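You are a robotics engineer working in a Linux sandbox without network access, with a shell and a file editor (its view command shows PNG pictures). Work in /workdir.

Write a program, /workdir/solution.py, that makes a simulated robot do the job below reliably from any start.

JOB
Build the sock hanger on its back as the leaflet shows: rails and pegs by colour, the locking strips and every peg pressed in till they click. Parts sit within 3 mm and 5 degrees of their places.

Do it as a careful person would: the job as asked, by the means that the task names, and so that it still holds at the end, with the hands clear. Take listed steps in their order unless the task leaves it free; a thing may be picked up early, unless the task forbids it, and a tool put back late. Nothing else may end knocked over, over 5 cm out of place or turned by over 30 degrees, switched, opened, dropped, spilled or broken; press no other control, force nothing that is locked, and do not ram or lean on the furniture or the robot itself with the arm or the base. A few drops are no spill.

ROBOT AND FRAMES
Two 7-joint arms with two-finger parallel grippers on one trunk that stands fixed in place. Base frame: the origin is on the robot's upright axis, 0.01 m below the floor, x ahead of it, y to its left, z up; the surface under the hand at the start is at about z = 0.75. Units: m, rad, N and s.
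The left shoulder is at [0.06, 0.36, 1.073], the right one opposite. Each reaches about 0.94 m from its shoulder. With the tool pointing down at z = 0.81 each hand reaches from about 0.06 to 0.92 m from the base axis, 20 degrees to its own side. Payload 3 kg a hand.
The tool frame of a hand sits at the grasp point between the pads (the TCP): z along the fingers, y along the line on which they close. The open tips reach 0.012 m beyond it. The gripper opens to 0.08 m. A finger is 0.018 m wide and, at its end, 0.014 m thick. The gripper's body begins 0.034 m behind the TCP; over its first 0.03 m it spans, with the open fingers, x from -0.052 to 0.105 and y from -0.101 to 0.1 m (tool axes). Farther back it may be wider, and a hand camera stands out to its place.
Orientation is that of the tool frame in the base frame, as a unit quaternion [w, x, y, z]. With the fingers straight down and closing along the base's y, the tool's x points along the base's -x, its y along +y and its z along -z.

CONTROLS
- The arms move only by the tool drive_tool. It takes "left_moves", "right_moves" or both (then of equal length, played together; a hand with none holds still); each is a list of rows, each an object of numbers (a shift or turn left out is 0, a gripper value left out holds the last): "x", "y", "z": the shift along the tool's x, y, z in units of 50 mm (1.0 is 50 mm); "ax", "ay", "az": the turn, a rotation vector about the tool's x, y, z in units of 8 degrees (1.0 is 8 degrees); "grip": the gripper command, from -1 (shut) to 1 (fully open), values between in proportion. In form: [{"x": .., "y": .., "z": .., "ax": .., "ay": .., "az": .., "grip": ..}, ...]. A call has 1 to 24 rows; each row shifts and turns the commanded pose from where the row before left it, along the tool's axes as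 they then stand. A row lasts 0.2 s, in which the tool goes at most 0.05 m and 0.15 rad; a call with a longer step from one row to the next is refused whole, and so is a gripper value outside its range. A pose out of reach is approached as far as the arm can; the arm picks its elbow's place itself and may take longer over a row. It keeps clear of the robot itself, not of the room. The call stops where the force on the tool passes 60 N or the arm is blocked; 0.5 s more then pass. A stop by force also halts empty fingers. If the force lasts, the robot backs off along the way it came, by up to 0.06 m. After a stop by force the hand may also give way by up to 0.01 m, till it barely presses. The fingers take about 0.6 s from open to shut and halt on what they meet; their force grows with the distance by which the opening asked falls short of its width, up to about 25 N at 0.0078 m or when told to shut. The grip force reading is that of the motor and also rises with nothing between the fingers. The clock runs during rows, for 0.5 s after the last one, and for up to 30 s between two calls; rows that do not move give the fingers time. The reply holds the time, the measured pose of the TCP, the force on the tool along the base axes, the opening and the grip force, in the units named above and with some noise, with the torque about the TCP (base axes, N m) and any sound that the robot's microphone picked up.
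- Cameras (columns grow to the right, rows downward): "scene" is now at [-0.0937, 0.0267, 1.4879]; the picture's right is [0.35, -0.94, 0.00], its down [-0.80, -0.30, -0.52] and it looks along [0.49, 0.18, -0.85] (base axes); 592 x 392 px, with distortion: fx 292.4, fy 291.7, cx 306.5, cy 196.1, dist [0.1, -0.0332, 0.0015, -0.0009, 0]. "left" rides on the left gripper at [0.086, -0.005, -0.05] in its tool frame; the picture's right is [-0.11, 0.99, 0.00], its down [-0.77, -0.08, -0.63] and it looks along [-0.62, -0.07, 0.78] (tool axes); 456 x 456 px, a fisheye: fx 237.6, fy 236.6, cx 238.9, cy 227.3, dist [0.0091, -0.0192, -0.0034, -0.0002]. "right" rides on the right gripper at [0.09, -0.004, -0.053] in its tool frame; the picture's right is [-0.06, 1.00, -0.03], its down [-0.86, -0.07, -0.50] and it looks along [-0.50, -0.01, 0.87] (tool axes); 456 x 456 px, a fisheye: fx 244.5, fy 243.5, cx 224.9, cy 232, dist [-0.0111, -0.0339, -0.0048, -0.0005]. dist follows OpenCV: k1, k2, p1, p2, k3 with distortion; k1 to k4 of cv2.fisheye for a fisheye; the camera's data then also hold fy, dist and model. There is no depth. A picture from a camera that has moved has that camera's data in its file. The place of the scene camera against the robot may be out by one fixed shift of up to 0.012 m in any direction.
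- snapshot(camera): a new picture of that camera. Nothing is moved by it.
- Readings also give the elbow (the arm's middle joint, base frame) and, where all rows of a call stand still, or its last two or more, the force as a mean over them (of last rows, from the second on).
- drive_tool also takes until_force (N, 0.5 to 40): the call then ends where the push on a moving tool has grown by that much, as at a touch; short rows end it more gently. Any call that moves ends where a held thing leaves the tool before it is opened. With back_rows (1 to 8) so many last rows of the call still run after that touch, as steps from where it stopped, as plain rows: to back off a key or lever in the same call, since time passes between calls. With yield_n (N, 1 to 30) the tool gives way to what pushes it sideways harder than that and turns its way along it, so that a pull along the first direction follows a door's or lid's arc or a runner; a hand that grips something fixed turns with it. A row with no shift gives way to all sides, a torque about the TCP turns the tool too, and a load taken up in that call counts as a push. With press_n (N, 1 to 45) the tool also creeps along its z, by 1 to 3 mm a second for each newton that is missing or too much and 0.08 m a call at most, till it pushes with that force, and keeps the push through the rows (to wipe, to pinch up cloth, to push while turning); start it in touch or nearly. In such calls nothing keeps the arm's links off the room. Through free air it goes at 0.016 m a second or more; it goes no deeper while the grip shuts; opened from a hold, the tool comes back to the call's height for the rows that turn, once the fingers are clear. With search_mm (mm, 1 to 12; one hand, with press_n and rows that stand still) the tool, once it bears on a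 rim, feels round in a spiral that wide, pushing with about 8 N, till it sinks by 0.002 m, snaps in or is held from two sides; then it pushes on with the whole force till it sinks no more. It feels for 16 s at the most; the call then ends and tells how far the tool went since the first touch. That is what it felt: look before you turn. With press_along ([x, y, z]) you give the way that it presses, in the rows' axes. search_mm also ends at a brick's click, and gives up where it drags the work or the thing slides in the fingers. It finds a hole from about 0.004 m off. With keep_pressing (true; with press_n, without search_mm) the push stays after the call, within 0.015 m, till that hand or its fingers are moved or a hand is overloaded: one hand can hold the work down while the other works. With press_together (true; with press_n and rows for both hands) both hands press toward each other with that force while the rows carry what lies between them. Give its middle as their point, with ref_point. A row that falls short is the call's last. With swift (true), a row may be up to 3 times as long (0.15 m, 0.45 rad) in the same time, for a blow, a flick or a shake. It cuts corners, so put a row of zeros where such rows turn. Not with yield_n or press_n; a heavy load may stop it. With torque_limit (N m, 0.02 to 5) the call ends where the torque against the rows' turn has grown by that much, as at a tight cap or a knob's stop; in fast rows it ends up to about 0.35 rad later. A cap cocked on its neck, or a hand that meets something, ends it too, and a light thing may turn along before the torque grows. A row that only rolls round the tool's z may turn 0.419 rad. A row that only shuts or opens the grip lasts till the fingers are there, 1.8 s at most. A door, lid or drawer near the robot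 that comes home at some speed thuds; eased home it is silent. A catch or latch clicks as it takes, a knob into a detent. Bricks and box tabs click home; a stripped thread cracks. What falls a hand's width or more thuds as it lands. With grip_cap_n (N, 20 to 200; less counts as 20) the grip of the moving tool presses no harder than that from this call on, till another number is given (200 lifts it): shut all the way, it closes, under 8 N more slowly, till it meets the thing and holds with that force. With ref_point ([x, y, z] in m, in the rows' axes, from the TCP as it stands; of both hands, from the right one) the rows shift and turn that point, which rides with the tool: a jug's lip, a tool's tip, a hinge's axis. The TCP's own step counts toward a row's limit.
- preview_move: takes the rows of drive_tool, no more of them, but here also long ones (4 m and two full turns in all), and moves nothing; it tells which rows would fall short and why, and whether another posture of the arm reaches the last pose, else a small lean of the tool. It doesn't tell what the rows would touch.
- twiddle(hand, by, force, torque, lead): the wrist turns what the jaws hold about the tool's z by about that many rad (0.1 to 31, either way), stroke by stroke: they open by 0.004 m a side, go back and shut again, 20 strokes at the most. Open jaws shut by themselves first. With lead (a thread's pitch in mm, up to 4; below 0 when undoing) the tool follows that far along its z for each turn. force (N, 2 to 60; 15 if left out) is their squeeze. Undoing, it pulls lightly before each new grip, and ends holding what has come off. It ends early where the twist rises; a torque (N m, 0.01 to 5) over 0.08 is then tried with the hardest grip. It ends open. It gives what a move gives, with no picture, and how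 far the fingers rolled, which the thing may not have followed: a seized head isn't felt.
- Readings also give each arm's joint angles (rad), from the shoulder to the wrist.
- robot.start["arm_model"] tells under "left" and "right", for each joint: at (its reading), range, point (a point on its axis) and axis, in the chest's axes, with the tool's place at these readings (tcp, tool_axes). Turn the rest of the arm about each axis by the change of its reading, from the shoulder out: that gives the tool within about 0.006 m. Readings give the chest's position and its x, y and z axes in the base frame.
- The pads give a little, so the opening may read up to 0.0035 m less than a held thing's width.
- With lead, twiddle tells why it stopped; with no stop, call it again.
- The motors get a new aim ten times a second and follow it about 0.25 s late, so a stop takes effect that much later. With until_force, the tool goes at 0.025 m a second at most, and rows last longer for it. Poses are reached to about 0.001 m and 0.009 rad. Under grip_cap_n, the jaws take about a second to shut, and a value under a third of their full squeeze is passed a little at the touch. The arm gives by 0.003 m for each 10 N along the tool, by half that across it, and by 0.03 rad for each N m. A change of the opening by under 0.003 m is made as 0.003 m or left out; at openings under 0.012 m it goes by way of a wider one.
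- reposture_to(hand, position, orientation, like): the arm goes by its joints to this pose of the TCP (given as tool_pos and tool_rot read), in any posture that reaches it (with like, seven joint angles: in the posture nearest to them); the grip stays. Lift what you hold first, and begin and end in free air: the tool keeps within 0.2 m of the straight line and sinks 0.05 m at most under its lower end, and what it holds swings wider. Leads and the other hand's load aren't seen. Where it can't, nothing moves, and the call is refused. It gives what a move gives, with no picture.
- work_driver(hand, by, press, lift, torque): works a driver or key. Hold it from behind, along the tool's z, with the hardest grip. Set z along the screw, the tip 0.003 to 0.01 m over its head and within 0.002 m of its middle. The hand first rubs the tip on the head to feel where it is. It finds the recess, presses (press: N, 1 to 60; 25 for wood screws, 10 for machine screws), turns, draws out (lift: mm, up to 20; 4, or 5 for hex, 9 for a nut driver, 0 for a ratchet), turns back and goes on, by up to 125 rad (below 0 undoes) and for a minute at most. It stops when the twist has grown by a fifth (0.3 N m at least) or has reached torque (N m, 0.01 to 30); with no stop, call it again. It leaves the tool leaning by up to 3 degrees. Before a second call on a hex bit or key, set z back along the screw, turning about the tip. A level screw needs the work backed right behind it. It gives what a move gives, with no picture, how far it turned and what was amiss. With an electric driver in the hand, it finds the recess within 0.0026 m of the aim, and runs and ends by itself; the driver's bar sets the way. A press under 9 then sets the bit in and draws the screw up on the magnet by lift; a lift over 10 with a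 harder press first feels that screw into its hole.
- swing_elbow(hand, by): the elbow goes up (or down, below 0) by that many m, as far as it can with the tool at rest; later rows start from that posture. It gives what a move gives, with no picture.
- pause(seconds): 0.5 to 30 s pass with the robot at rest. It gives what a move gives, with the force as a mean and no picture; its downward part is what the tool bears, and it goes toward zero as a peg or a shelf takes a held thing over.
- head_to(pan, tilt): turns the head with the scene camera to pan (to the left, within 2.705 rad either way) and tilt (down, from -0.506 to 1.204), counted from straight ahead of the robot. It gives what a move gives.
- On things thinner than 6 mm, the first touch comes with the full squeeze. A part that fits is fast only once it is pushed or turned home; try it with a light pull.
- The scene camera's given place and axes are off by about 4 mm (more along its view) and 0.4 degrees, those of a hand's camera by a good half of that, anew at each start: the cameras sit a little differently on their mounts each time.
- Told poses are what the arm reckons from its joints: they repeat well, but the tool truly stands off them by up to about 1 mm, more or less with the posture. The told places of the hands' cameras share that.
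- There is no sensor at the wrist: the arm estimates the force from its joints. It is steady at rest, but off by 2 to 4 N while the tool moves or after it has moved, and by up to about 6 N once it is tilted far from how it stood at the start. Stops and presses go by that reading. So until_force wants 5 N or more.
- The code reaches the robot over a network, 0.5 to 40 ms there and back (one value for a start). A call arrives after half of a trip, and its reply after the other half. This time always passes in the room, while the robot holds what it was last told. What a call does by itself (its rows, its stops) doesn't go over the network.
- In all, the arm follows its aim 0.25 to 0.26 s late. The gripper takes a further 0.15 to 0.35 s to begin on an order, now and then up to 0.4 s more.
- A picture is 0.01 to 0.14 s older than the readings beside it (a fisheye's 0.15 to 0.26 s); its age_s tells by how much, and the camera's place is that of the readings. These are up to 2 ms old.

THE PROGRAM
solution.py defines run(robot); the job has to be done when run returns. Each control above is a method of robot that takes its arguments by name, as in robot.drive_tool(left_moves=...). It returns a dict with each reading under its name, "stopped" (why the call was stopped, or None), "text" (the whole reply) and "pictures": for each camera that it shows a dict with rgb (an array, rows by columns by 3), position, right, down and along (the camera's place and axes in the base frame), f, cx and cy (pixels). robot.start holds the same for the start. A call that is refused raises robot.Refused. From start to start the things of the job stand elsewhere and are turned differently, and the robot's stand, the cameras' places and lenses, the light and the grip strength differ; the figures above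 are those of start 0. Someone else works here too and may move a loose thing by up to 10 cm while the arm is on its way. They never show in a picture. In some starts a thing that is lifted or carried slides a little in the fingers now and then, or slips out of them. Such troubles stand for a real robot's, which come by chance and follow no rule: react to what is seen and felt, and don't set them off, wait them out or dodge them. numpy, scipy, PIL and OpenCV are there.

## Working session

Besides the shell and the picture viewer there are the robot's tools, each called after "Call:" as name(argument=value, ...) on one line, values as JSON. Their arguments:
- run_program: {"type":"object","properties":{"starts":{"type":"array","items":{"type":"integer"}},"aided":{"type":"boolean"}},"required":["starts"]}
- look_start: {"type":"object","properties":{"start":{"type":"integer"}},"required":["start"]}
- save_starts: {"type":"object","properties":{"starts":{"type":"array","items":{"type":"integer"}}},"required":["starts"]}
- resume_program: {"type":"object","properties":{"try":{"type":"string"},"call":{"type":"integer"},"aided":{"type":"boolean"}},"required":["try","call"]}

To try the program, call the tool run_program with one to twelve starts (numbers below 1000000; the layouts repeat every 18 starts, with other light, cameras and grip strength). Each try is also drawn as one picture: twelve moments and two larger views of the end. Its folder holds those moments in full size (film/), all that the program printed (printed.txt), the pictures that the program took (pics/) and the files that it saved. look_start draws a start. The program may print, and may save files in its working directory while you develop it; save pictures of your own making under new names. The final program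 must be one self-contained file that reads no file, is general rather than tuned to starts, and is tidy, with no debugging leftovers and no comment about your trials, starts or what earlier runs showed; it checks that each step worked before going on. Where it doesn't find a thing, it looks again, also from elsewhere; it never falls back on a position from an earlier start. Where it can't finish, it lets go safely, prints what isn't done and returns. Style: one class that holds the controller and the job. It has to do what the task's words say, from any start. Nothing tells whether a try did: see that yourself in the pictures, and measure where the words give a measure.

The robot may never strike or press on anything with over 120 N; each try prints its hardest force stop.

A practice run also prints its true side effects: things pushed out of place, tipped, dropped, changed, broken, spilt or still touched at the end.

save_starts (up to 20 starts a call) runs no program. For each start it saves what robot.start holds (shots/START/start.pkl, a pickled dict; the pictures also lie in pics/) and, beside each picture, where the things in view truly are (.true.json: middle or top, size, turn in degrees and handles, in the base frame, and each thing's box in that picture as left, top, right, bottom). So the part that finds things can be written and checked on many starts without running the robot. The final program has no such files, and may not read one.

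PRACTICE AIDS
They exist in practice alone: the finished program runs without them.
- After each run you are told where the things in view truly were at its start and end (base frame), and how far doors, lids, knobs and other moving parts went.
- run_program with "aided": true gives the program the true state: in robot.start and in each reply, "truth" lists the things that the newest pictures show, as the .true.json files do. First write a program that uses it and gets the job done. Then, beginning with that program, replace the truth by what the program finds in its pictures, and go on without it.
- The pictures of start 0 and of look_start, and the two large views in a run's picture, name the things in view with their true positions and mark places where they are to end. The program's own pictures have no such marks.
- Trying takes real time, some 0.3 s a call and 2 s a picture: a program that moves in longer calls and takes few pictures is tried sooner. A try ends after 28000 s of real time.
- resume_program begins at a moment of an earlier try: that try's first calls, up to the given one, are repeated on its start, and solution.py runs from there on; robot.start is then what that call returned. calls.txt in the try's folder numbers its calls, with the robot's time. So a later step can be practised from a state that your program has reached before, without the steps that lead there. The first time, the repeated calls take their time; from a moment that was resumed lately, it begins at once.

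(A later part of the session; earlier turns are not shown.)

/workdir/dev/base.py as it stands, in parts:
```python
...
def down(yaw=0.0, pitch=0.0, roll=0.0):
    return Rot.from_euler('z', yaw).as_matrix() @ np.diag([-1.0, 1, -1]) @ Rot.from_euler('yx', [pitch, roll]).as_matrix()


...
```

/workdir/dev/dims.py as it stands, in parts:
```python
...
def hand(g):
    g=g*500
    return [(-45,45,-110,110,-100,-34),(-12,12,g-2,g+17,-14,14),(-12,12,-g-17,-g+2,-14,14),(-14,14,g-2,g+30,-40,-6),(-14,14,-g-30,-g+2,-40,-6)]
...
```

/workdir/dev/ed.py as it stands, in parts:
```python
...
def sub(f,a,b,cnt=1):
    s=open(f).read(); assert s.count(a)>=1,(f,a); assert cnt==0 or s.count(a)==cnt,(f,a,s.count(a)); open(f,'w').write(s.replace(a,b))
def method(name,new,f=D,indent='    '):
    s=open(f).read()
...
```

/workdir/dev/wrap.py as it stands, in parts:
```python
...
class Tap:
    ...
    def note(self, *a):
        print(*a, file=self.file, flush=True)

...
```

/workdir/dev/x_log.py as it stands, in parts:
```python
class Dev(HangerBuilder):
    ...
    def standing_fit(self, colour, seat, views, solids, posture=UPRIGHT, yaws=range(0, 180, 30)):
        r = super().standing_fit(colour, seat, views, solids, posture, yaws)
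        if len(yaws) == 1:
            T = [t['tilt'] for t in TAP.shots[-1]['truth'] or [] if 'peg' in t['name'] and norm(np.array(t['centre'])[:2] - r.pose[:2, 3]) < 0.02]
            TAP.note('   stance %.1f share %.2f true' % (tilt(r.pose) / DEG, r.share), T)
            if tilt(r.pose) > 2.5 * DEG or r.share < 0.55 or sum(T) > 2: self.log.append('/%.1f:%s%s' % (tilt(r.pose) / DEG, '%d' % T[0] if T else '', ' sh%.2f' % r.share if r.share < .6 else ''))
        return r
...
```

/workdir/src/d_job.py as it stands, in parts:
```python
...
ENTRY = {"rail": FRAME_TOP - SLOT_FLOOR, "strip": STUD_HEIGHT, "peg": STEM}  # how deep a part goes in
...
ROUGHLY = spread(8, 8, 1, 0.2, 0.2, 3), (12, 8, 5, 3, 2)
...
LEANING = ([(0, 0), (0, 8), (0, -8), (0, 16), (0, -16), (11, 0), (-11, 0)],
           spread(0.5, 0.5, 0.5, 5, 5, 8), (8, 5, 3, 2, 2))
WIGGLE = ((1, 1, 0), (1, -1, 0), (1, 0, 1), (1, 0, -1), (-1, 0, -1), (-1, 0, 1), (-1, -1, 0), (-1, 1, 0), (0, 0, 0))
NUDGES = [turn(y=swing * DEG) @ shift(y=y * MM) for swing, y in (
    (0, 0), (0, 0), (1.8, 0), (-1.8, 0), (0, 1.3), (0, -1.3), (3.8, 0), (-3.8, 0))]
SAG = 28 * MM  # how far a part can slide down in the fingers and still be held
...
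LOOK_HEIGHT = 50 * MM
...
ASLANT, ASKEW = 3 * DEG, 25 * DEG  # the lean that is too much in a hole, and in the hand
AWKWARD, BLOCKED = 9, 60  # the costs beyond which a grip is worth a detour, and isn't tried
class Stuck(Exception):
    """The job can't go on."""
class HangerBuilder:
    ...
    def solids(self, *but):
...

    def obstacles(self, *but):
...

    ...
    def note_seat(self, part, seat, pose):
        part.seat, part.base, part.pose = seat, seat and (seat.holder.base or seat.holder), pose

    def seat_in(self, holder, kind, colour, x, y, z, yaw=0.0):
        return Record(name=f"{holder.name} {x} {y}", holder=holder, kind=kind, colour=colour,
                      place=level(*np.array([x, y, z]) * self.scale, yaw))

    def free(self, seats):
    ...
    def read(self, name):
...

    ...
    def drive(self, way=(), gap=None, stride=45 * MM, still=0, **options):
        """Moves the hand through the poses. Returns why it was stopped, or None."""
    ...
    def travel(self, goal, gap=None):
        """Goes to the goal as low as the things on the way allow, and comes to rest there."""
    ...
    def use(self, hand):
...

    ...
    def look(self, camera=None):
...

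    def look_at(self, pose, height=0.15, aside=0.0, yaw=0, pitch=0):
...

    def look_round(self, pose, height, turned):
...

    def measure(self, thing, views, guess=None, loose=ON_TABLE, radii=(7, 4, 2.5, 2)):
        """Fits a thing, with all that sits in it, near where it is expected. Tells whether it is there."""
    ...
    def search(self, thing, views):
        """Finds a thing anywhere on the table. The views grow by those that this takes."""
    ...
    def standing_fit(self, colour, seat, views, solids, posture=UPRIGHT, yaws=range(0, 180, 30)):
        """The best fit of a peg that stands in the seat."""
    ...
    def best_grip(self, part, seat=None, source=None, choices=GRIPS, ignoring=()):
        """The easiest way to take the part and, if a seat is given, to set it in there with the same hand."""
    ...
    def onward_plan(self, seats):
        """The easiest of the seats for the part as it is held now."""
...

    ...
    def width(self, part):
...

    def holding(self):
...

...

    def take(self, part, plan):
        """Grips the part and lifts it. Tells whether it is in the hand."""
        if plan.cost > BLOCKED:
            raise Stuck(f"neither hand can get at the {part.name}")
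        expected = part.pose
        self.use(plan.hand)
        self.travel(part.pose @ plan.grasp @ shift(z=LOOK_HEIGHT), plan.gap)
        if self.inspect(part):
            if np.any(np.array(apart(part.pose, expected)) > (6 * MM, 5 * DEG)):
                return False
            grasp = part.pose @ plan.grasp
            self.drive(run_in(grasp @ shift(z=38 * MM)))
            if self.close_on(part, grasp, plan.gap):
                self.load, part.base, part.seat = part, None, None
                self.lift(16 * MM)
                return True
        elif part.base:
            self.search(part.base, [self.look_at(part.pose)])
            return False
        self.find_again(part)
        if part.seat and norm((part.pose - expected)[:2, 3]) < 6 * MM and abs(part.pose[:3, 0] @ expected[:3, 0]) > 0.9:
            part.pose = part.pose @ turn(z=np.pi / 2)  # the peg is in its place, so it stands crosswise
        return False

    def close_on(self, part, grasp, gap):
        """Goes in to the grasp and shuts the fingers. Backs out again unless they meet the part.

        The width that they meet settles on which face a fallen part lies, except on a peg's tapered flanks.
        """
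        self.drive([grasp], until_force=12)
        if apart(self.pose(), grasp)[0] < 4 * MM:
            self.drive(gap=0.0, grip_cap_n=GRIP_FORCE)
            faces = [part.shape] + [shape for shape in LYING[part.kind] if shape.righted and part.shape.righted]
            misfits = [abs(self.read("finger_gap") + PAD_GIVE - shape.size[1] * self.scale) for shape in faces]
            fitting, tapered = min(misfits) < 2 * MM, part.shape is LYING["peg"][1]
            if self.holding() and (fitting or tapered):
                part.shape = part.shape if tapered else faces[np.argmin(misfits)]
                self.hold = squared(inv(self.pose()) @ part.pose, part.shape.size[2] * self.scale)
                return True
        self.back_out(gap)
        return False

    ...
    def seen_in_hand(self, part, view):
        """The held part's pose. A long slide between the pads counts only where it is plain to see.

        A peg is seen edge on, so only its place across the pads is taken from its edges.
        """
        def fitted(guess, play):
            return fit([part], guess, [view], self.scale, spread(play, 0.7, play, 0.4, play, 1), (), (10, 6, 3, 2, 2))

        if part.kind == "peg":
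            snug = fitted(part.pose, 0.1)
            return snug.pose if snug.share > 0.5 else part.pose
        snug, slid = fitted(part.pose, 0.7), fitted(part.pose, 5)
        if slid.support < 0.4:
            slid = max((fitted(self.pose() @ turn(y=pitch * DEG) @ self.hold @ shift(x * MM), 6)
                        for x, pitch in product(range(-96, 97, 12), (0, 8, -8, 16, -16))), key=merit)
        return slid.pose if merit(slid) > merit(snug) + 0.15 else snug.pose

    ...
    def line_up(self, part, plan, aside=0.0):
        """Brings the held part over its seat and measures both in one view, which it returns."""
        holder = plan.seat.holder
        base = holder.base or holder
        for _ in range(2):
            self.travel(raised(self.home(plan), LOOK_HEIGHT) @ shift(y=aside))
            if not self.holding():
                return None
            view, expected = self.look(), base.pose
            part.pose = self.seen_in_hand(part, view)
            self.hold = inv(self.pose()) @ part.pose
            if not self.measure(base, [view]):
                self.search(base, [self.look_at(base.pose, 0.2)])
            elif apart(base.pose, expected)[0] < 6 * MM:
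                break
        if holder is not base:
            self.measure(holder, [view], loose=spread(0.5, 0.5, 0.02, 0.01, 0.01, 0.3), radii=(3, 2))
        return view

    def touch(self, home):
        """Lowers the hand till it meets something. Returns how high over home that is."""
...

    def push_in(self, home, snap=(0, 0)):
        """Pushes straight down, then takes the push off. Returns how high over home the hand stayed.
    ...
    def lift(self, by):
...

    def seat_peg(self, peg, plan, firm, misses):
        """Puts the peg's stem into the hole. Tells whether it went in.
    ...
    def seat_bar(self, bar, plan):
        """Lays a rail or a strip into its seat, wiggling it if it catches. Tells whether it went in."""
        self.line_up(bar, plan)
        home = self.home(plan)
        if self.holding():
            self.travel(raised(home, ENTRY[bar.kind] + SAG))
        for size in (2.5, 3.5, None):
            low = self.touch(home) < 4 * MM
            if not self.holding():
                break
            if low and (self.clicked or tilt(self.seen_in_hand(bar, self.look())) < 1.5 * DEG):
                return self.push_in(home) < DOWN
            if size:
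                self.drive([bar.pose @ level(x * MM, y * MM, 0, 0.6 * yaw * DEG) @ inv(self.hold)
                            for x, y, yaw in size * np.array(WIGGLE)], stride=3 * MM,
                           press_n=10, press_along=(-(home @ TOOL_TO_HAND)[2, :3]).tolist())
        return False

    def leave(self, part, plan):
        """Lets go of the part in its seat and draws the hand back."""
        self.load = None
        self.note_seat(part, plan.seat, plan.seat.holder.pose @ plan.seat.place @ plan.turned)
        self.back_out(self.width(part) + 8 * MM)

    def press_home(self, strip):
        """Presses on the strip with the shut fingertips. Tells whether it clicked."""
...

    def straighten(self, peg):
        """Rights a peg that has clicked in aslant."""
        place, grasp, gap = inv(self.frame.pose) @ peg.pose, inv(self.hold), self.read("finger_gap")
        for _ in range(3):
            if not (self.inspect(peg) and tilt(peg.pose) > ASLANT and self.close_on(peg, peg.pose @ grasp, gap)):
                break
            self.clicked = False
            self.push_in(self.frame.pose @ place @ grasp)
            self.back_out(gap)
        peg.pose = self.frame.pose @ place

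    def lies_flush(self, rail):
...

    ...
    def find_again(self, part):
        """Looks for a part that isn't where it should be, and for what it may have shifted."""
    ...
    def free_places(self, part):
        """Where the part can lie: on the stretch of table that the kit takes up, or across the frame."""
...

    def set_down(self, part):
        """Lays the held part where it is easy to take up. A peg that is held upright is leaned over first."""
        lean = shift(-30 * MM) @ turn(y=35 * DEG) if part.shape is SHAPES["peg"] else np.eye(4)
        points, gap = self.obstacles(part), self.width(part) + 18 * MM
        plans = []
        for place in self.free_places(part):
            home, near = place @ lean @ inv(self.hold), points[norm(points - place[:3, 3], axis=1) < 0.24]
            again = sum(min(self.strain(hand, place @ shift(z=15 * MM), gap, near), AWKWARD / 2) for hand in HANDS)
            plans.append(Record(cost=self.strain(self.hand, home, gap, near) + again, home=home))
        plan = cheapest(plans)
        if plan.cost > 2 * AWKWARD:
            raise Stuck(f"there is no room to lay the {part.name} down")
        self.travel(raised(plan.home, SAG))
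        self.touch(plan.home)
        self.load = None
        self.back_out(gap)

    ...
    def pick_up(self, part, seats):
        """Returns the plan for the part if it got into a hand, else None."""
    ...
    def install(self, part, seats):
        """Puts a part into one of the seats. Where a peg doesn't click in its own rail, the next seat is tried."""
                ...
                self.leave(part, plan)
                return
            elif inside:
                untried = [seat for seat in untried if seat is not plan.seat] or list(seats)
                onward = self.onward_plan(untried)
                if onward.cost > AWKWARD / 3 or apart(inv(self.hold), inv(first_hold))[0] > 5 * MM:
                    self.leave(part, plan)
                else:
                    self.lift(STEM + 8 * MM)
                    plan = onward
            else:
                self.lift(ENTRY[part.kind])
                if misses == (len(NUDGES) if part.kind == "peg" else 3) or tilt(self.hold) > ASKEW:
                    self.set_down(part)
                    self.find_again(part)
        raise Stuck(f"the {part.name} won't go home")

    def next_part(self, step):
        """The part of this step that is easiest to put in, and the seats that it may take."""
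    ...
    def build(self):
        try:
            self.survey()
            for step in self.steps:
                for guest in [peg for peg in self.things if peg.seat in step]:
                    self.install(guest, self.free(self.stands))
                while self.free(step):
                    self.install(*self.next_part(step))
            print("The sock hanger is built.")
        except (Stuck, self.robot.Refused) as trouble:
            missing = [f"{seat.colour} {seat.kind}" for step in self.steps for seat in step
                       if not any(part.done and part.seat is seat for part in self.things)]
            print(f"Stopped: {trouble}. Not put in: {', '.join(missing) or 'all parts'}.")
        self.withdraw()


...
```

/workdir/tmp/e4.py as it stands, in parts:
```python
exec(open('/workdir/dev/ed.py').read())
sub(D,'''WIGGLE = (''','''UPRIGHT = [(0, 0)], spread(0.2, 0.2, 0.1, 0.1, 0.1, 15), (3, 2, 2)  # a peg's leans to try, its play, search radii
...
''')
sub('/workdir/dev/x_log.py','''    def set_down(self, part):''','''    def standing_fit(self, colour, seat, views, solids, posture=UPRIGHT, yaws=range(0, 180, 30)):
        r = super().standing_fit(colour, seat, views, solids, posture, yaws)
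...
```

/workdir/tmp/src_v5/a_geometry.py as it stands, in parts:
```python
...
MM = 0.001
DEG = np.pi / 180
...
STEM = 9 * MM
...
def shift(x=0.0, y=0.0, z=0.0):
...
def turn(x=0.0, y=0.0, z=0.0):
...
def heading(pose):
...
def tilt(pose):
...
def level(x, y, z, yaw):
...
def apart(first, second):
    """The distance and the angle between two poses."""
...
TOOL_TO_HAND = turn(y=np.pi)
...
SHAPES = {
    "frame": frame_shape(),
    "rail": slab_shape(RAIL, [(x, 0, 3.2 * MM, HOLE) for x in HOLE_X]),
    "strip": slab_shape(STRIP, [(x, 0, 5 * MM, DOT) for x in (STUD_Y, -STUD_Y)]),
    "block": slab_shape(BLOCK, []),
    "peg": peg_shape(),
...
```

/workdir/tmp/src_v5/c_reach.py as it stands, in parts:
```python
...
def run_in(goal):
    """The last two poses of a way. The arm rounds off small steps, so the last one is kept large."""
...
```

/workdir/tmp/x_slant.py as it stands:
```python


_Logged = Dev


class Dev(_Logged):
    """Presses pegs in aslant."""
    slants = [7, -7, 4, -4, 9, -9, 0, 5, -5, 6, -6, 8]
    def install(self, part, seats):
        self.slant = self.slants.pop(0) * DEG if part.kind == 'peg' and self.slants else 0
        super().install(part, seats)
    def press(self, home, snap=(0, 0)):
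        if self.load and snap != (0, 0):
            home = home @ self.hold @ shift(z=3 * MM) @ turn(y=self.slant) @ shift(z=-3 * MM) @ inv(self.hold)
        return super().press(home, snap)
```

View /workdir/tmp/a.png

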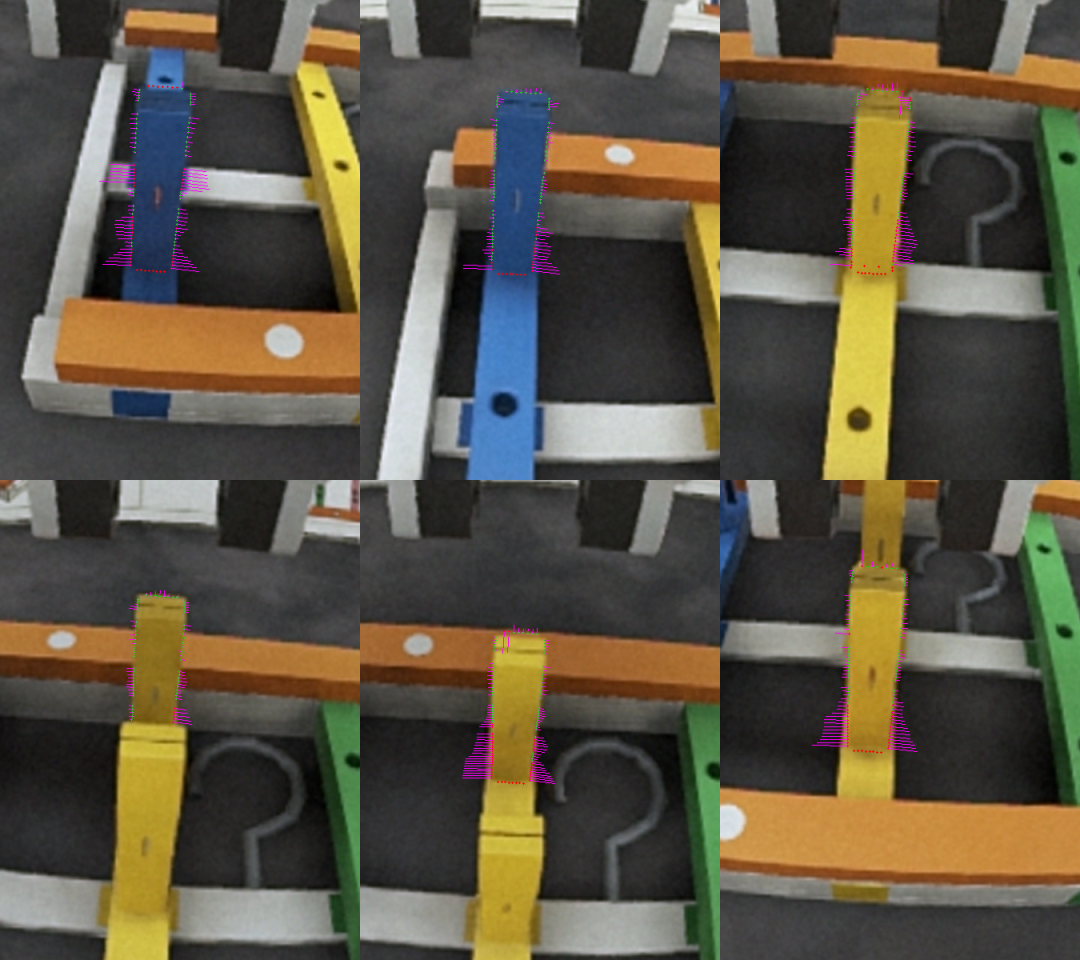

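```bash
cd /workdir && cat > tmp/e5.py <<'E'
exec(open('/workdir/dev/ed.py').read())
method('inspect','''
    def stance(self, peg, views, least):
        """The pose of a peg in its hole. It counts as upright unless it plainly leans by more than `least`."""
        upright = peg.seat.holder.pose @ peg.seat.place
        yaw = heading(peg.pose) - heading(upright)
        seen = self.standing_fit(peg.colour, peg.seat, views, self.solids(peg), LEANING, [yaw / DEG])
        return seen.pose if seen.share > 0.55 and tilt(seen.pose) > least else upright @ turn(z=yaw)
''')
method('take','''
    def take(self, part, plan):
        """Grips the part and lifts it. Tells whether it is in the hand."""
        if plan.cost > BLOCKED:
            raise Stuck(f"neither hand can get at the {part.name}")
        expected = part.pose
        self.use(plan.hand)
        self.travel(part.pose @ plan.grasp @ shift(z=LOOK_HEIGHT), plan.gap)
        views = [self.look()]
        if self.measure(part.base or part, views):
            if part.seat:
                part.pose = self.stance(part, views, 2 * ASLANT)
            if np.any(np.array(apart(part.pose, expected)) > (6 * MM, 5 * DEG)):
                return False
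            grasp = part.pose @ plan.grasp
            self.drive(run_in(grasp @ shift(z=38 * MM)))
            if self.close_on(part, grasp, plan.gap):
                base, self.load, part.base, part.seat = part.base, part, None, None
                self.draw_out(base)
                return True
        elif part.base:
            self.search(part.base, [self.look_at(part.pose)])
            return False
        self.find_again(part)
        if part.seat and norm((part.pose - expected)[:2, 3]) < 6 * MM and abs(part.pose[:3, 0] @ expected[:3, 0]) > 0.9:
            part.pose = part.pose @ turn(z=np.pi / 2)  # the peg is in its place, so it stands crosswise
        return False

    def draw_out(self, base):
        """Lifts the held part off its base. A peg that takes the frame along is put back and rocked loose."""
        seated = self.load.pose = self.pose() @ self.hold
        for angle in (4 * DEG, 8 * DEG, 11 * DEG, None):
            self.lift(17 * MM)
            if self.load.kind != "peg" or base is not self.frame or not self.holding() or self.measure(base, [self.look()]):
                return
            self.touch(seated @ inv(self.hold))
            if angle:
                self.wiggle([seated @ turn(x * angle / 2, y * angle) for x, y in ROCK])
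        self.let_go(self.width(self.load) + 8 * MM)
        raise Stuck("a peg is wedged in the frame")

    def wiggle(self, poses):
        """Takes the held part through the poses while pressing it down."""
        self.drive([pose @ inv(self.hold) for pose in poses], stride=3 * MM, press_n=10,
                   press_along=(-(self.pose() @ TOOL_TO_HAND)[2, :3]).tolist())
''')
sub(D,'''            if size:
                self.drive([bar.pose @ level(x * MM, y * MM, 0, 0.6 * yaw * DEG) @ inv(self.hold)
                            for x, y, yaw in size * np.array(WIGGLE)], stride=3 * MM,
                           press_n=10, press_along=(-(home @ TOOL_TO_HAND)[2, :3]).tolist())
''','''            if size:
                self.wiggle([bar.pose @ level(x * MM, y * MM, 0, 0.6 * yaw * DEG) for x, y, yaw in size * WIGGLE])
''')
sub(D,'''WIGGLE = ((1, 1, 0), (1, -1, 0), (1, 0, 1), (1, 0, -1), (-1, 0, -1), (-1, 0, 1), (-1, -1, 0), (-1, 1, 0), (0, 0, 0))
''','''WIGGLE = np.array([(1, 1, 0), (1, -1, 0), (1, 0, 1), (1, 0, -1),
                   (-1, 0, -1), (-1, 0, 1), (-1, -1, 0), (-1, 1, 0), (0, 0, 0)])
ROCK = ((0, 0), (0, 1), (0, 1), (0, -1), (0, -1), (1, 0), (-1, 0), (0, 0))
''')
method('back_out','''
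    def let_go(self, gap, back=50 * MM):
        self.load = None
        self.drive(gap=gap)
        self.drive([self.pose() @ shift(z=back)], stride=20 * MM, still=2)
''')
s=open(D).read()
s=re.sub(r' +self.load = None\n( +self.back_out)',r'\1',s).replace('back_out','let_go')
s=s.replace('''        self.load = None
        self.note_seat(part, plan.seat,''','''        self.load = None
        self.note_seat(part, plan.seat,''')
open(D,'w').write(s)
sub(D,'''        self.load = None
        self.note_seat(part, plan.seat,''','''        self.note_seat(part, plan.seat,''')
method('straighten','''
    def straighten(self, peg, leaning):
        """Grips a peg that has clicked in aslant and presses it upright."""
        upright, peg.pose = peg.pose, leaning
        plan = self.best_grip(peg)
        if plan.cost < BLOCKED:
            self.use(plan.hand)
            self.travel(leaning @ plan.grasp @ shift(z=LOOK_HEIGHT), plan.gap)
            if self.close_on(peg, leaning @ plan.grasp, plan.gap):
                self.clicked = False
                self.push_in(upright @ plan.grasp)
                self.let_go(plan.gap)
        peg.pose = upright

    def check_row(self, seats):
        """Looks at a finished row of pegs from the side, and straightens those that lean."""
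        for turned in (0, 10, -10):
            views = self.look_round(seats[0].holder.pose, 0.13, turned)
            if self.measure(self.frame, views):
                stances = [(peg, self.stance(peg, views, ASLANT)) for peg in self.things if peg.seat in seats]
                leaning = [(peg, pose) for peg, pose in stances if tilt(pose) > ASLANT]
                for peg, pose in leaning:
                    self.straighten(peg, pose)
                if not leaning:
                    return
''')
sub(D,'''                if part.kind == "peg":
                    self.straighten(part)
''','')
sub(D,'''                    self.lift(STEM + 8 * MM)
                    plan = onward''','''                    self.draw_out(plan.seat.base)
                    plan = onward''')
sub(D,'''                self.lift(ENTRY[part.kind])
''','''                self.draw_out(plan.seat.base)
''')
sub(D,'''seat and (seat.holder.base or seat.holder), pose''','''seat and seat.base, pose''')
sub(D,'''holder=holder, kind=kind, colour=colour,
                      place=''','''holder=holder, kind=kind, colour=colour,
                      base=self.block if holder is self.block else self.frame,
                      place=''')
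sub(D,'''        holder = plan.seat.holder
        base = holder.base or holder
''','''        holder, base = plan.seat.holder, plan.seat.base
''')
sub(D,'''                    self.install(*self.next_part(step))
''','''                    self.install(*self.next_part(step))
                if step[0].kind == "peg":
                    self.check_row(step)
''')
sub('/workdir/dev/x_log.py','''    def set_down(self, part):''','''    def check_row(self, seats):
        TAP.note('-- check row'); TAP.tag = 'row'; self.log.append(' |')
        super().check_row(seats)
    def draw_out(self, base):
        TAP.tag = 'out'; super().draw_out(base)
    def set_down(self, part):''')
E
python3 tmp/e5.py; grep -n "let_go" src/d_job.py; sh dev/mk.sh dev/x_log.py tmp/x_slant.py
```

```text
462:        self.let_go(self.width(self.load) + 8 * MM)
485:        self.let_go(gap)
488:    def let_go(self, gap, back=50 * MM):
610:        self.let_go(self.width(part) + 8 * MM)
636:                self.let_go(plan.gap)
729:        self.let_go(gap)
765:                self.let_go(wide, 0.12)
876:                    self.let_go(self.read("finger_gap") + 8 * MM)
1740 solution.py
```

Call:
run_program(starts=[81,82,83], aided=true)

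```text
start 81: the program ran to its end; ended at 781 s after 427 calls; force stops 0; side effects: none; picture: runs/031_start81/film.png
truly, at the start (base frame, m): hanger frame middle [0.519, -0.018, 0.761], turned -90.0 degrees; blue rail middle [0.484, 0.348, 0.755], turned 116.0 degrees; yellow rail middle [0.63, 0.428, 0.755], turned 93.0 degrees; green rail middle [0.546, 0.185, 0.755], turned 97.0 degrees; pink rail middle [0.674, -0.019, 0.755], turned -180.0 degrees; blue swivel peg middle [0.683, -0.347, 0.789], turned -14.0 degrees; blue swivel peg middle [0.51, -0.314, 0.789], turned -152.0 degrees; blue swivel peg middle [0.607, -0.418, 0.789], turned 17.0 degrees; yellow swivel peg middle [0.645, -0.382, 0.789], turned -132.0 degrees; yellow swivel peg middle [0.581, -0.313, 0.789], turned -94.0 degrees; yellow swivel peg middle [0.548, -0.279, 0.789], turned 22.0 degrees; green swivel peg middle [0.543, -0.349, 0.789], turned -110.0 degrees; green swivel peg middle [0.575, -0.383, 0.789], turned -26.0 degrees; green swivel peg middle [0.651, -0.312, 0.789], turned -51.0 degrees; pink swivel peg middle [0.586, -0.243, 0.789], turned -146.0 degrees; pink swivel peg middle [0.619, -0.278, 0.789], turned -44.0 degrees
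truly, at the end (base frame, m): hanger frame middle [0.533, -0.021, 0.761], turned -90.0 degrees; blue rail middle [0.534, 0.082, 0.762], turned 90.0 degrees; yellow rail middle [0.533, 0.013, 0.762], turned 90.0 degrees; green rail middle [0.533, -0.054, 0.762], turned 90.0 degrees; pink rail middle [0.532, -0.123, 0.762], turned -90.0 degrees; blue swivel peg middle [0.583, 0.081, 0.794], turned -90.0 degrees; blue swivel peg middle [0.534, 0.082, 0.794], turned -90.0 degrees; blue swivel peg middle [0.485, 0.082, 0.795], turned 90.0 degrees; yellow swivel peg middle [0.58, 0.013, 0.795], turned -90.0 degrees; yellow swivel peg middle [0.534, 0.013, 0.794], turned -90.0 degrees; yellow swivel peg middle [0.484, 0.013, 0.796], turned 88.0 degrees; green swivel peg middle [0.542, -0.347, 0.789], turned -111.0 degrees; green swivel peg middle [0.575, -0.381, 0.789], turned -26.0 degrees; green swivel peg middle [0.651, -0.31, 0.789], turned -51.0 degrees; pink swivel peg middle [0.586, -0.241, 0.789], turned -146.0 degrees; pink swivel peg middle [0.619, -0.276, 0.789], turned -44.0 degrees
Stopped: a peg is wedged in the frame. Not put in: yellow peg, green peg, green peg, green peg, pink peg, pink peg, pink peg.
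s0.943 G35  yR(LOST@51)(face 0 t0 z-0)?l. gRl. bRl{slid@112 0 -3 t0}. pRl. oS<OUT@144>l(LOST@144)(face 0 t0 z0)l! oSl! bP{kick@185 z-10 t1}r(LOST@185)(face seat t0 z7)rs-4.s-4.s-4! bPrs-4{slid@259 3 10 t6}! bPrs-2! |/4.2:4 sh0.55/3.7:4 sh0.55/4.1:4... yPr.! yPr{slid@381 3 6 t7}! yPr.www tilts 3,2,

start 82: the program ran to its end; ended at 758 s after 410 calls; force stops 0; side effects: none; picture: runs/031_start82/film.png
truly, at the start (base frame, m): hanger frame middle [0.597, 0.147, 0.745], turned -71.0 degrees; blue rail middle [0.527, 0.451, 0.739], turned -84.0 degrees; yellow rail middle [0.695, 0.55, 0.739], turned -171.0 degrees; green rail middle [0.554, 0.317, 0.739], turned 98.0 degrees; pink rail middle [0.632, 0.378, 0.739], turned -99.0 degrees; blue swivel peg middle [0.519, -0.25, 0.773], turned -171.0 degrees; blue swivel peg middle [0.518, -0.203, 0.773], turned -59.0 degrees; blue swivel peg middle [0.568, -0.154, 0.773], turned 169.0 degrees; yellow swivel peg middle [0.462, -0.11, 0.773], turned -75.0 degrees; yellow swivel peg middle [0.571, -0.248, 0.773], turned 16.0 degrees; yellow swivel peg middle [0.515, -0.108, 0.773], turned -82.0 degrees; green swivel peg middle [0.516, -0.155, 0.773], turned -17.0 degrees; green swivel peg middle [0.567, -0.106, 0.773], turned -66.0 degrees; green swivel peg middle [0.467, -0.252, 0.773], turned 169.0 degrees; pink swivel peg middle [0.464, -0.157, 0.773], turned 98.0 degrees; pink swivel peg middle [0.465, -0.204, 0.773], turned -145.0 degrees
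truly, at the end (base frame, m): hanger frame middle [0.595, 0.147, 0.745], turned -72.0 degrees; blue rail middle [0.562, 0.244, 0.747], turned -72.0 degrees; yellow rail middle [0.584, 0.179, 0.747], turned -72.0 degrees; green rail middle [0.606, 0.114, 0.747], turned 108.0 degrees; pink rail middle [0.627, 0.05, 0.747], turned -72.0 degrees; blue swivel peg middle [0.515, 0.228, 0.779], turned -71.0 degrees; blue swivel peg middle [0.562, 0.244, 0.778], turned -72.0 degrees; blue swivel peg middle [0.609, 0.259, 0.778], turned -71.0 degrees; yellow swivel peg middle [0.539, 0.164, 0.779], turned -71.0 degrees; yellow swivel peg middle [0.584, 0.179, 0.778], turned 108.0 degrees; yellow swivel peg middle [0.628, 0.193, 0.779], turned -73.0 degrees; green swivel peg middle [0.516, -0.155, 0.773], turned -17.0 degrees; green swivel peg middle [0.567, -0.106, 0.773], turned -66.0 degrees; green swivel peg middle [0.467, -0.252, 0.773], turned 169.0 degrees; pink swivel peg middle [0.464, -0.157, 0.773], turned 98.0 degrees; pink swivel peg middle [0.465, -0.204, 0.773], turned -145.0 degrees
Stopped: a peg is wedged in the frame. Not put in: yellow peg, green peg, green peg, green peg, pink peg, pink peg, pink peg.
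s0.945 G36  gR(LOST@47)(face 0 t0 z-0)?l. bRlw. pRl. yRlww. oSl.P! oSlww(h 1 3 p-2).P! bPl..s-3! bPl! bPls-3! |/3.5:4 sh0.49/3.7:3 sh0.59/6.2:5../2.9:3 sh0.49 yPr! yPrs-4! yPls4.www tilts 4,5,

start 83: the program ran to its end; ended at 1113 s after 699 calls; force stops 0; side effects: none; picture: runs/031_start83/film.png
truly, at the start (base frame, m): hanger frame middle [0.578, 0.101, 0.746], turned -76.0 degrees; blue rail middle [0.542, 0.551, 0.739], turned 90.0 degrees; yellow rail middle [0.448, 0.275, 0.739], turned -87.0 degrees; green rail middle [0.593, 0.33, 0.739], turned -96.0 degrees; pink rail middle [0.501, 0.385, 0.739], turned 80.0 degrees; blue swivel peg middle [0.748, -0.209, 0.774], turned -163.0 degrees; blue swivel peg middle [0.753, -0.305, 0.774], turned 125.0 degrees; blue swivel peg middle [0.693, -0.164, 0.774], turned 111.0 degrees; yellow swivel peg middle [0.7, -0.308, 0.774], turned 63.0 degrees; yellow swivel peg middle [0.64, -0.167, 0.774], turned -56.0 degrees; yellow swivel peg middle [0.643, -0.215, 0.774], turned 70.0 degrees; green swivel peg middle [0.751, -0.257, 0.774], turned -126.0 degrees; green swivel peg middle [0.745, -0.161, 0.774], turned 177.0 degrees; green swivel peg middle [0.695, -0.212, 0.774], turned 26.0 degrees; pink swivel peg middle [0.698, -0.26, 0.774], turned 21.0 degrees; pink swivel peg middle [0.645, -0.263, 0.774], turned 56.0 degrees
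truly, at the end (base frame, m): hanger frame middle [0.567, 0.093, 0.746], turned -72.0 degrees; blue rail middle [0.534, 0.192, 0.747], turned 108.0 degrees; yellow rail middle [0.556, 0.126, 0.747], turned -72.0 degrees; green rail middle [0.578, 0.06, 0.747], turned -72.0 degrees; pink rail middle [0.6, -0.005, 0.747], turned 108.0 degrees; blue swivel peg middle [0.582, 0.207, 0.779], turned -72.0 degrees; blue swivel peg middle [0.534, 0.191, 0.78], turned 108.0 degrees; blue swivel peg middle [0.487, 0.176, 0.779], turned 108.0 degrees; yellow swivel peg middle [0.509, 0.11, 0.779], turned 108.0 degrees; yellow swivel peg middle [0.556, 0.126, 0.78], turned -71.0 degrees; yellow swivel peg middle [0.603, 0.141, 0.779], turned -72.0 degrees; green swivel peg middle [0.531, 0.045, 0.779], turned -71.0 degrees; green swivel peg middle [0.578, 0.06, 0.779], turned 108.0 degrees; green swivel peg middle [0.625, 0.076, 0.779], turned 108.0 degrees; pink swivel peg middle [0.648, 0.011, 0.779], turned 109.0 degrees; pink swivel peg middle [0.6, -0.005, 0.779], turned 108.0 degrees
The sock hanger is built.
s0.958 G27  yRl. gR(LOST@67)(face 0 t0 z-0)?l. bRlw. pRlw. oSl.P! oSl.P! bPr! bPr.^8.0@275f0.9! bPr! |/2.9:3 sh0.56/3.1:4 sh0.55/4.8:5./2.6:2/2.3:3 sh0.57 yPl.! yPr.ws-4! yPr! |/4.7:5/1.6:2 sh0.51/4.6:4 sh0.54./3.7:4 sh0.58./0.5:0 sh0.54 gPrs-2..! gPr.! gPrs-3! |/6.4:6/4.1:4 sh0.59.. pPr! pPrs-2.! pPr! |/3.6: sh0.56/5.0:5 sh0.60/5.9:7... tilts
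```

```bash
cd /workdir && n=$(grep "press_n" runs/031_start82/trace.txt | tail -3 | head -1 | cut -d' ' -f1); python3 dev/tr.py 031_start82 $((n-8)) 22 | sed -E "s/'press_along.*\]\}//" | cut -c1-150;  n=$(grep "press_n" runs/031_start81/trace.txt | tail -3 | head -1 | cut -d' ' -f1); python3 dev/tr.py 031_start81 $((n-7)) 12 | sed -E "s/'press_along.*\]\}//" | cut -c1-150; grep -h -A1 "snapshot.* out$" runs/031_*/trace.txt | grep -o "sup [0-9.]*" | tr '\n' ' '
```

```text
387 l 2 629.9 193.6 790.4 y 17.4 L0.2 -9.3 F [-0.6 2.4 38.7] g11.6 31.2  | [-1.6 -0.3 -1.] t9/9.2
388 l 2 630.0 193.4 790.2 y 17.4 L0.0 -9.6 F [-0.2 3.3 44.1] g11.6 31.4  | [-1.6 -0. -0.8] t9/9.5
389 l 2 630.3 193.8 790.0 y 17.5 L-0.3 -9.5 F [0.2 3.1 47.9] g11.6 30.5  | [-2. -0.2 -0.5] t9/9.4
390 l 2 630.3 193.8 789.2 y 17.4 L0.3 -9.2 F [1.9 2.3 49.8] g11.6 30.8  | [-1.8 -0.4 0.3] t9/9.1
391 l 5 629.9 193.7 789.2 y 17.5 L0.4 -9.1 F [-1.4 -1.7 -0.9] g11.6 30.8  | [-2.3 -0.1 0.3] t9/9.0
 pushed yellow peg 8 0.5 False first touch [1.7 -0.9 7.8]
392 l 3 629.1 194.0 805.9 y 17.4 L0.4 -9.2 F [-1.0 -0.3 -4.9] g11.6 31.2  | [-1.3 0.3 1.] t9/9.1
393 snapshot left #79 out
 fit white frame 12 v 1 at [598.3 149.2 737.6] 18.2 d [-1.19 1.11 4.47 -0.16 0.19 0.31] sup 0.07 share 0.10 n 404
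394 l 1 uf7 630.2 193.4 790.0 y 17.5 L0.4 -9.2 F [-1.1 -0.2 -0.7] g11.6 30.8 STOP  | [-1.6 -0. 0.9] t9/9.1
395 l 13 {'press_n': 10  630.6 193.5 788.8 y 17.7 L0.1 -9.5 F [-0.9 0.6 6.6] g11.6 31.2 {'heard': 'snap'} | [-2. 0.1 1.2] t
396 l 3 628.9 194.1 800.2 y 17.7 L0.4 -9.1 F [-0.7 1.5 -6.0] g11.6 31.0  | [-2.4 -0.5 0.9] t6/9.0
397 snapshot left #80 out
 fit white frame 12 v 1 at [596.2 148. 739.3] 17.6 d [-3.56 0.62 6.19 -0.34 -0.14 -0.29] sup 0.10 share 0.19 n 355
398 l 1 uf7 629.8 193.8 789.3 y 17.7 L0.3 -9.1 F [-0.1 -0.1 -2.0] g11.6 31.0 STOP  | [-2.1 -0.2 1.7] t6/9.0
399 l 19 {'press_n': 10  630.4 193.5 788.8 y 17.5 L0.2 -9.4 F [-1.8 -0.4 9.3] g11.6 30.6  | [-1.8 -0. 1.2] t6/9.3
400 l 3 629.3 193.7 800.3 y 17.4 L0.3 -8.7 F [-0.4 0.4 -5.6] g11.6 30.8  | [-2.6 0. 0.8] t5/8.6
401 snapshot left #81 out
 fit white frame 12 v 1 at [596.4 147.8 739.3] 17.9 d [-3.45 0.3 6.12 -0.31 -0.11 0.1] sup 0.15 share 0.25 n 377
402 l 1 uf7 630.3 193.3 789.4 y 17.4 L0.7 -9.4 F [-1.8 -1.0 -1.4] g11.6 30.7 STOP  | [-2.5 0.4 1.7] t6/9.3
403 l 21 {'press_n': 10  629.5 193.9 788.8 y 17.8 L0.1 -9.2 F [-1.5 0.3 6.2] g11.6 30.6  | [-1.9 -0.3 1.2] t5/9.1
404 l 3 628.5 194.0 801.0 y 17.8 L0.1 -9.2 F [-1.5 -0.6 -6.4] g11.6 31.6  | [-3. -0.1 1.2] t5/9.1
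405 snapshot left #82 out
 fit white frame 12 v 1 at [595.6 147.8 739.6] 18.2 d [-4.16 0.54 6.42 -0.2 -0.14 0.35] sup 0.15 share 0.25 n 382
406 l 1 uf7 628.7 194.1 789.7 y 17.4 L0.3 -9.2 F [-1.1 0.7 -3.2] g11.6 31.1 STOP  | [-2.2 -0.5 1.4] t5/9.1
407 l 1 629.0 194.1 789.7 y 17.4 L0.4 -8.8 F [-1.4 0.6 -0.4] g19.4 0.0 
408 l 5 621.9 191.2 838.6 y 17.4 L0.4 -8.8 F [-0.9 -0.9 -2.2] g19.4 0.1 
404 r 2 485.6 13.5 805.4 y -1.5 L0.6 8.8 F [1.4 -0.5 41.4] g11.2 34.4  | [2. 0.1 -0.4] t10/8.8
405 r 2 485.6 13.6 805.2 y -1.4 L0.4 8.7 F [2.5 0.6 46.3] g11.2 35.0  | [2.1 0.1 -0.2] t10/8.7
406 r 2 485.2 13.6 804.6 y -1.4 L0.4 8.6 F [3.2 -0.1 49.1] g11.2 34.7  | [1.8 0.1 0.5] t10/8.6
407 r 5 485.3 13.6 805.1 y -1.5 L0.1 8.8 F [0.5 0.2 1.5] g11.2 34.5  | [1.9 0.1 1.] t10/8.8
 pushed yellow peg 8 -0.1 False first touch [-1.5 0.1 6.1]
408 r 3 485.5 12.8 821.7 y -1.5 L0.1 9.2 F [0.1 -0.2 -2.1] g11.2 34.9  | [2. 0.3 0.2] t10/9.2
409 snapshot right #86 out
 fit white frame 12 v 1 at [530.5 -20.9 752.9] -2.4 d [3.21 -0.16 3.9 -0.18 -0.09 -0.91] sup 0.11 share 0.14 n 512
410 r 1 uf7 485.9 13.3 805.6 y -1.5 L0.1 8.9 F [-0.9 0.0 -0.8] g11.2 34.8 STOP  | [1.5 -0.2 0.4] t10/8.9
411 r 13 {'press_n': 10  486.2 14.6 805.2 y -1.7 L0.4 9.0 F [0.2 1.5 5.8] g11.2 35.0  | [1.8 0.2 0.8] t8/8.9
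412 r 3 484.6 14.1 817.6 y -1.7 L0.2 9.1 F [1.8 0.5 -2.3] g11.2 34.8  | [1.1 0.6 0.5] t8/9.1
413 snapshot right #87 out
 fit white frame 12 v 1 at [530.9 -22.4 755.1] -0.6 d [3.62 -1.65 6.06 0.57 0.76 0.82] sup 0.25 share 0.39 n 492
414 r 1 uf7 485.3 13.7 806.0 y -1.1 L0.3 8.9 F [-0.2 0.5 -0.6] g11.2 34.6 STOP  | [0.9 0.2 1.1] t8/8.9
415 r 19 {'press_n': 10  486.0 14.1 805.5 y -1.6 L0.3 8.3 F [-1.5 0.3 8.2] g11.2 34.7  | [0.7 0.6 0.7] t4/8.3
sup 0.76 sup 0.82 sup 0.73 sup 0.11 sup 0.25 sup 0.04 sup 0.03 sup 0.83 sup 0.86 sup 0.07 sup 0.10 sup 0.15 sup 0.15 sup 0.86 sup 0.88 sup 0.76 sup 0.17 sup 0.72 sup 0.68 sup 0.71 sup 0.57 sup 0.82 
```

```bash
cd /workdir && grep -E "^4(0[89]|1.|2.) " runs/031_start81/trace.txt | grep -o "^[0-9]*\|heard.*" | tr '\n' ' '; echo; n=$(grep "press_n" runs/031_start83/trace.txt | tail -1 | cut -d' ' -f1); python3 dev/tr.py 031_start83 $((n-7)) 11 | sed -E "s/'press_along.*\]\}//" | cut -c1-150; sed -n '/def install/,/def next_part/p' src/d_job.py
```

```text
408 409 410 411 412 413 414 415 416 417 418 419 420 421 422 423 424 425 426 427 
378 r 2 612.2 145.0 790.7 y 17.5 L0.4 8.8 F [0.2 0.2 9.5] g11.6 26.0  | [-0.3 0.5 -0.2] t9/8.8
379 r 2 612.0 145.1 790.7 y 17.5 L0.2 9.0 F [0.5 -0.7 12.5] g11.6 26.5  | [-0.1 0.3 -0.2] t9/9.1
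380 r 2 612.0 145.4 790.7 y 17.8 L0.2 9.1 F [2.0 -0.9 17.7] g11.6 26.0  | [-0.2 0.1 -0.2] t9/9.2
381 r 2 612.4 145.4 791.0 y 17.8 L0.0 9.2 F [0.0 -0.5 4.1] g11.6 25.4  | [-0.5 0.2 -0.6] t9/9.2
 pushed yellow peg 5 1.3 False first touch [-0.3 0.3 1.8]
382 r 3 612.2 145.5 808.1 y 17.9 L0.2 9.3 F [-1.2 -1.3 -3.2] g11.6 26.5  | [-0.3 0. 0.7] t9/9.3
383 snapshot right #75 out
 fit white frame 11 v 1 at [570.3 94.9 740.3] 18.9 d [1.54 -1.3 7.46 -0.1 0.43 1.02] sup 0.17 share 0.25 n 562
384 r 2 uf7 612.4 145.5 791.8 y 17.9 L0.2 9.6 F [-0.4 -0.4 -0.4] g11.6 25.8 STOP  | [0.4 -0.2 1.1] t9/9.7
385 r 13 {'press_n': 10  612.9 146.0 790.2 y 17.7 L0.2 9.0 F [0.7 0.7 6.8] g11.6 25.9  | [-0.1 0.4 1.6] t8/9.1
386 r 3 612.7 145.5 803.1 y 17.7 L0.2 9.3 F [-2.2 0.3 -1.8] g11.6 26.2  | [0.1 -0.1 0.7] t8/9.3
387 snapshot right #76 out
 fit white frame 11 v 1 at [571.6 96.4 732.5] 19.3 d [3.2 -0.24 -0.35 0.04 0.03 1.47] sup 0.72 share 0.87 n 588
388 r 11 504.5 134.7 840.8 y 19.5 L0.3 -0.4 F [-0.3 0.7 0.7] g11.6 26.6  | [0.6 -0.1 1.2] t2/0.3
    def install(self, part, seats):
        """Puts a part into one of the seats. Where a peg doesn't click in its own rail, the next seat is tried."""
        untried, firm = list(seats), False
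        for _ in range(30):
            if not self.load:
                plan = self.pick_up(part, untried)
                if plan is None:
                    continue
                misses, first_hold = 0, self.hold
            firm |= all(seat is plan.seat for seat in untried)
            self.clicked = False
            inside = self.holding() and (self.seat_peg(part, plan, firm, misses) if part.kind == "peg"
                                           else self.seat_bar(part, plan))
            misses = 0 if inside else misses + 1
            if self.clicked or (inside and part.kind != "peg"):
                self.leave(part, plan)
                part.done = self.lies_flush(part) if part.kind == "rail" else self.clicked or self.press_home(part)
                if part.done:
                    return
                self.find_again(part)
            elif not self.holding():
                self.find_again(part)
            elif inside and plan.seat in seats and plan.seat.colour != part.colour:
                self.leave(part, plan)
                return
            elif inside:
                untried = [seat for seat in untried if seat is not plan.seat] or list(seats)
                onward = self.onward_plan(untried)
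                if onward.cost > AWKWARD / 3 or apart(inv(self.hold), inv(first_hold))[0] > 5 * MM:
                    self.leave(part, plan)
                else:
                    self.draw_out(plan.seat.base)
                    plan = onward
            else:
                self.draw_out(plan.seat.base)
                if misses == (len(NUDGES) if part.kind == "peg" else 3) or tilt(self.hold) > ASKEW:
                    self.set_down(part)
                    self.find_again(part)
        raise Stuck(f"the {part.name} won't go home")

    def next_part(self, step):
```

```bash
cd /workdir && cat > tmp/e6.py <<'E'
exec(open('/workdir/dev/ed.py').read())
method('draw_out','''
    def draw_out(self, part, seat):
        """Lifts the held part. Tells whether it came free: a peg that takes the frame along is put back and righted."""
        seated = self.pose()
        self.lift(17 * MM)
        if not (seat and seat.holder in self.rails and self.holding()) or self.measure(self.frame, [self.look()]):
            return True
        self.touch(seated)
        self.note_seat(part, seat, part.pose)
        self.let_go(self.width(part) + 8 * MM)
        views = self.look_round(part.pose, 0.13, 0)
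        if self.measure(self.frame, views, None, *ROUGHLY):
            self.straighten(part, self.stance(part, views, 0))
        return False
''')
method('wiggle','')
sub(D,'''                self.wiggle([bar.pose @ level(x * MM, y * MM, 0, 0.6 * yaw * DEG) for x, y, yaw in size * WIGGLE])
''','''                self.drive([bar.pose @ level(x * MM, y * MM, 0, 0.6 * yaw * DEG) @ inv(self.hold)
                            for x, y, yaw in size * WIGGLE], stride=3 * MM,
                           press_n=10, press_along=(-(home @ TOOL_TO_HAND)[2, :3]).tolist())
''')
sub(D,'''ROCK = ((0, 0), (0, 1), (0, 1), (0, -1), (0, -1), (1, 0), (-1, 0), (0, 0))
''','')
sub(D,'''                base, self.load, part.base, part.seat = part.base, part, None, None
                self.draw_out(base)
                return True
''','''                seat, self.load, part.base, part.seat = part.seat, part, None, None
                return self.draw_out(part, seat)
''')
method('stance','''
    def upright(self, peg):
        hole = peg.seat.holder.pose @ peg.seat.place
        return level(*hole[:3, 3], heading(peg.pose))

    def stance(self, peg, views, least):
        """The pose of a peg in its hole. It counts as upright unless it plainly leans by more than `least`."""
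        yaw = heading(peg.pose) - heading(peg.seat.holder.pose @ peg.seat.place)
        seen = self.standing_fit(peg.colour, peg.seat, views, self.solids(peg), LEANING, [yaw / DEG])
        return seen.pose if seen.share > 0.42 and tilt(seen.pose) > least else self.upright(peg)
''')
method('straighten','''
    def straighten(self, peg, leaning):
        """Grips a peg as it leans in its hole and presses it upright, firmly if it has yet to click."""
        upright, peg.pose = self.upright(peg), leaning
        plan = self.best_grip(peg)
        if plan.cost < BLOCKED:
            self.use(plan.hand)
            self.travel(leaning @ plan.grasp @ shift(z=LOOK_HEIGHT), plan.gap)
            self.clicked = False
            if self.close_on(peg, leaning @ plan.grasp, plan.gap):
                self.push_in(upright @ plan.grasp, (0, 0) if peg.done else (-SAG, STEM))
                self.let_go(plan.gap)
            peg.done |= self.clicked
        peg.pose = upright
''')
method('install','''
    def install(self, part, seats):
        """Puts a part into one of the seats. Where a peg doesn't click in its own rail, the next seat is tried."""
        untried, firm = list(seats), False
        for _ in range(30):
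            if part.done:
                return
            if not self.load:
                plan = self.pick_up(part, untried)
                if plan is None:
                    continue
                misses, first_hold = 0, self.hold
            firm |= untried == [plan.seat]
            self.clicked = False
            inside = self.holding() and (self.seat_peg(part, plan, firm, misses) if part.kind == "peg"
                                         else self.seat_bar(part, plan))
            misses = 0 if inside else misses + 1
            if self.clicked or (inside and part.kind != "peg"):
                self.leave(part, plan)
                part.done = self.lies_flush(part) if part.kind == "rail" else self.clicked or self.press_home(part)
                if not part.done:
                    self.find_again(part)
            elif not self.holding():
                self.find_again(part)
            elif inside and plan.seat in seats and plan.seat.colour != part.colour:
                self.leave(part, plan)
                return
            elif inside:
                rest = [seat for seat in untried if seat is not plan.seat] or list(seats)
                onward = self.onward_plan(rest)
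                if onward.cost > AWKWARD / 3 or apart(inv(self.hold), inv(first_hold))[0] > 5 * MM:
                    self.leave(part, plan)
                    untried = rest
                elif self.draw_out(part, plan.seat):
                    untried, plan = rest, onward
            elif self.draw_out(part, plan.seat):
                if misses == (len(NUDGES) if part.kind == "peg" else 3) or tilt(self.hold) > ASKEW:
                    self.set_down(part)
                    self.find_again(part)
        if not part.done:
            raise Stuck(f"the {part.name} won't go home")
''')
sub(D,'''        """Lays the held part where it is easy to take up. A peg that is held upright is leaned over first."""
        lean = shift(-30 * MM) @ turn(y=35 * DEG) if part.shape is SHAPES["peg"] else np.eye(4)
        points, gap = self.obstacles(part), self.width(part) + 18 * MM
        plans = []
        for place in self.free_places(part):
''','''        """Lays the held part where it is easy to take up. A peg may be let go at a slant, with one end on the table."""
        leans = [np.eye(4)]
        if part.shape is SHAPES["peg"]:
            leans = [shift(-30 * MM) @ turn(y=35 * DEG)]
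        elif part.kind == "peg":
            leans += [shift(z=11 * MM) @ turn(y=slope * DEG) for slope in (18, -18)]
        points, gap = self.obstacles(part), self.width(part) + 18 * MM
        plans = []
        for place, lean in product(self.free_places(part), leans):
''')
sub(D,"gap, near) + again, home=home))","gap, near) + again + 3 * tilt(lean), home=home))")
sub('/workdir/dev/x_log.py','''    def draw_out(self, base):
        TAP.tag = 'out'; super().draw_out(base)''','''    def draw_out(self, *a):
        TAP.tag = 'out'; n = TAP.n; r = super().draw_out(*a)
        if not r: self.log.append('(WEDGED@%d)' % n)
        return r''')
sub('/workdir/dev/x_log.py',"r.share < 0.55 or","r.share < 0.45 or")
sub('/workdir/dev/x_log.py',"if r.share < .6","if r.share < .5")
E
python3 tmp/e6.py; grep -n "def close_on" -B6 src/d_job.py | head; sed -i 's/slants = .*/slants = [10, -9.5, 0, -10, 9.5, 0, 6, 0, 0, 0, 0, -7]/' tmp/x_slant.py; sh dev/mk.sh dev/x_log.py tmp/x_slant.py
```

```text
461-        self.let_go(self.width(part) + 8 * MM)
462-        views = self.look_round(part.pose, 0.13, 0)
463-        if self.measure(self.frame, views, None, *ROUGHLY):
464-            self.straighten(part, self.stance(part, views, 0))
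465-        return False
466-
467:    def close_on(self, part, grasp, gap):
1747 solution.py
```

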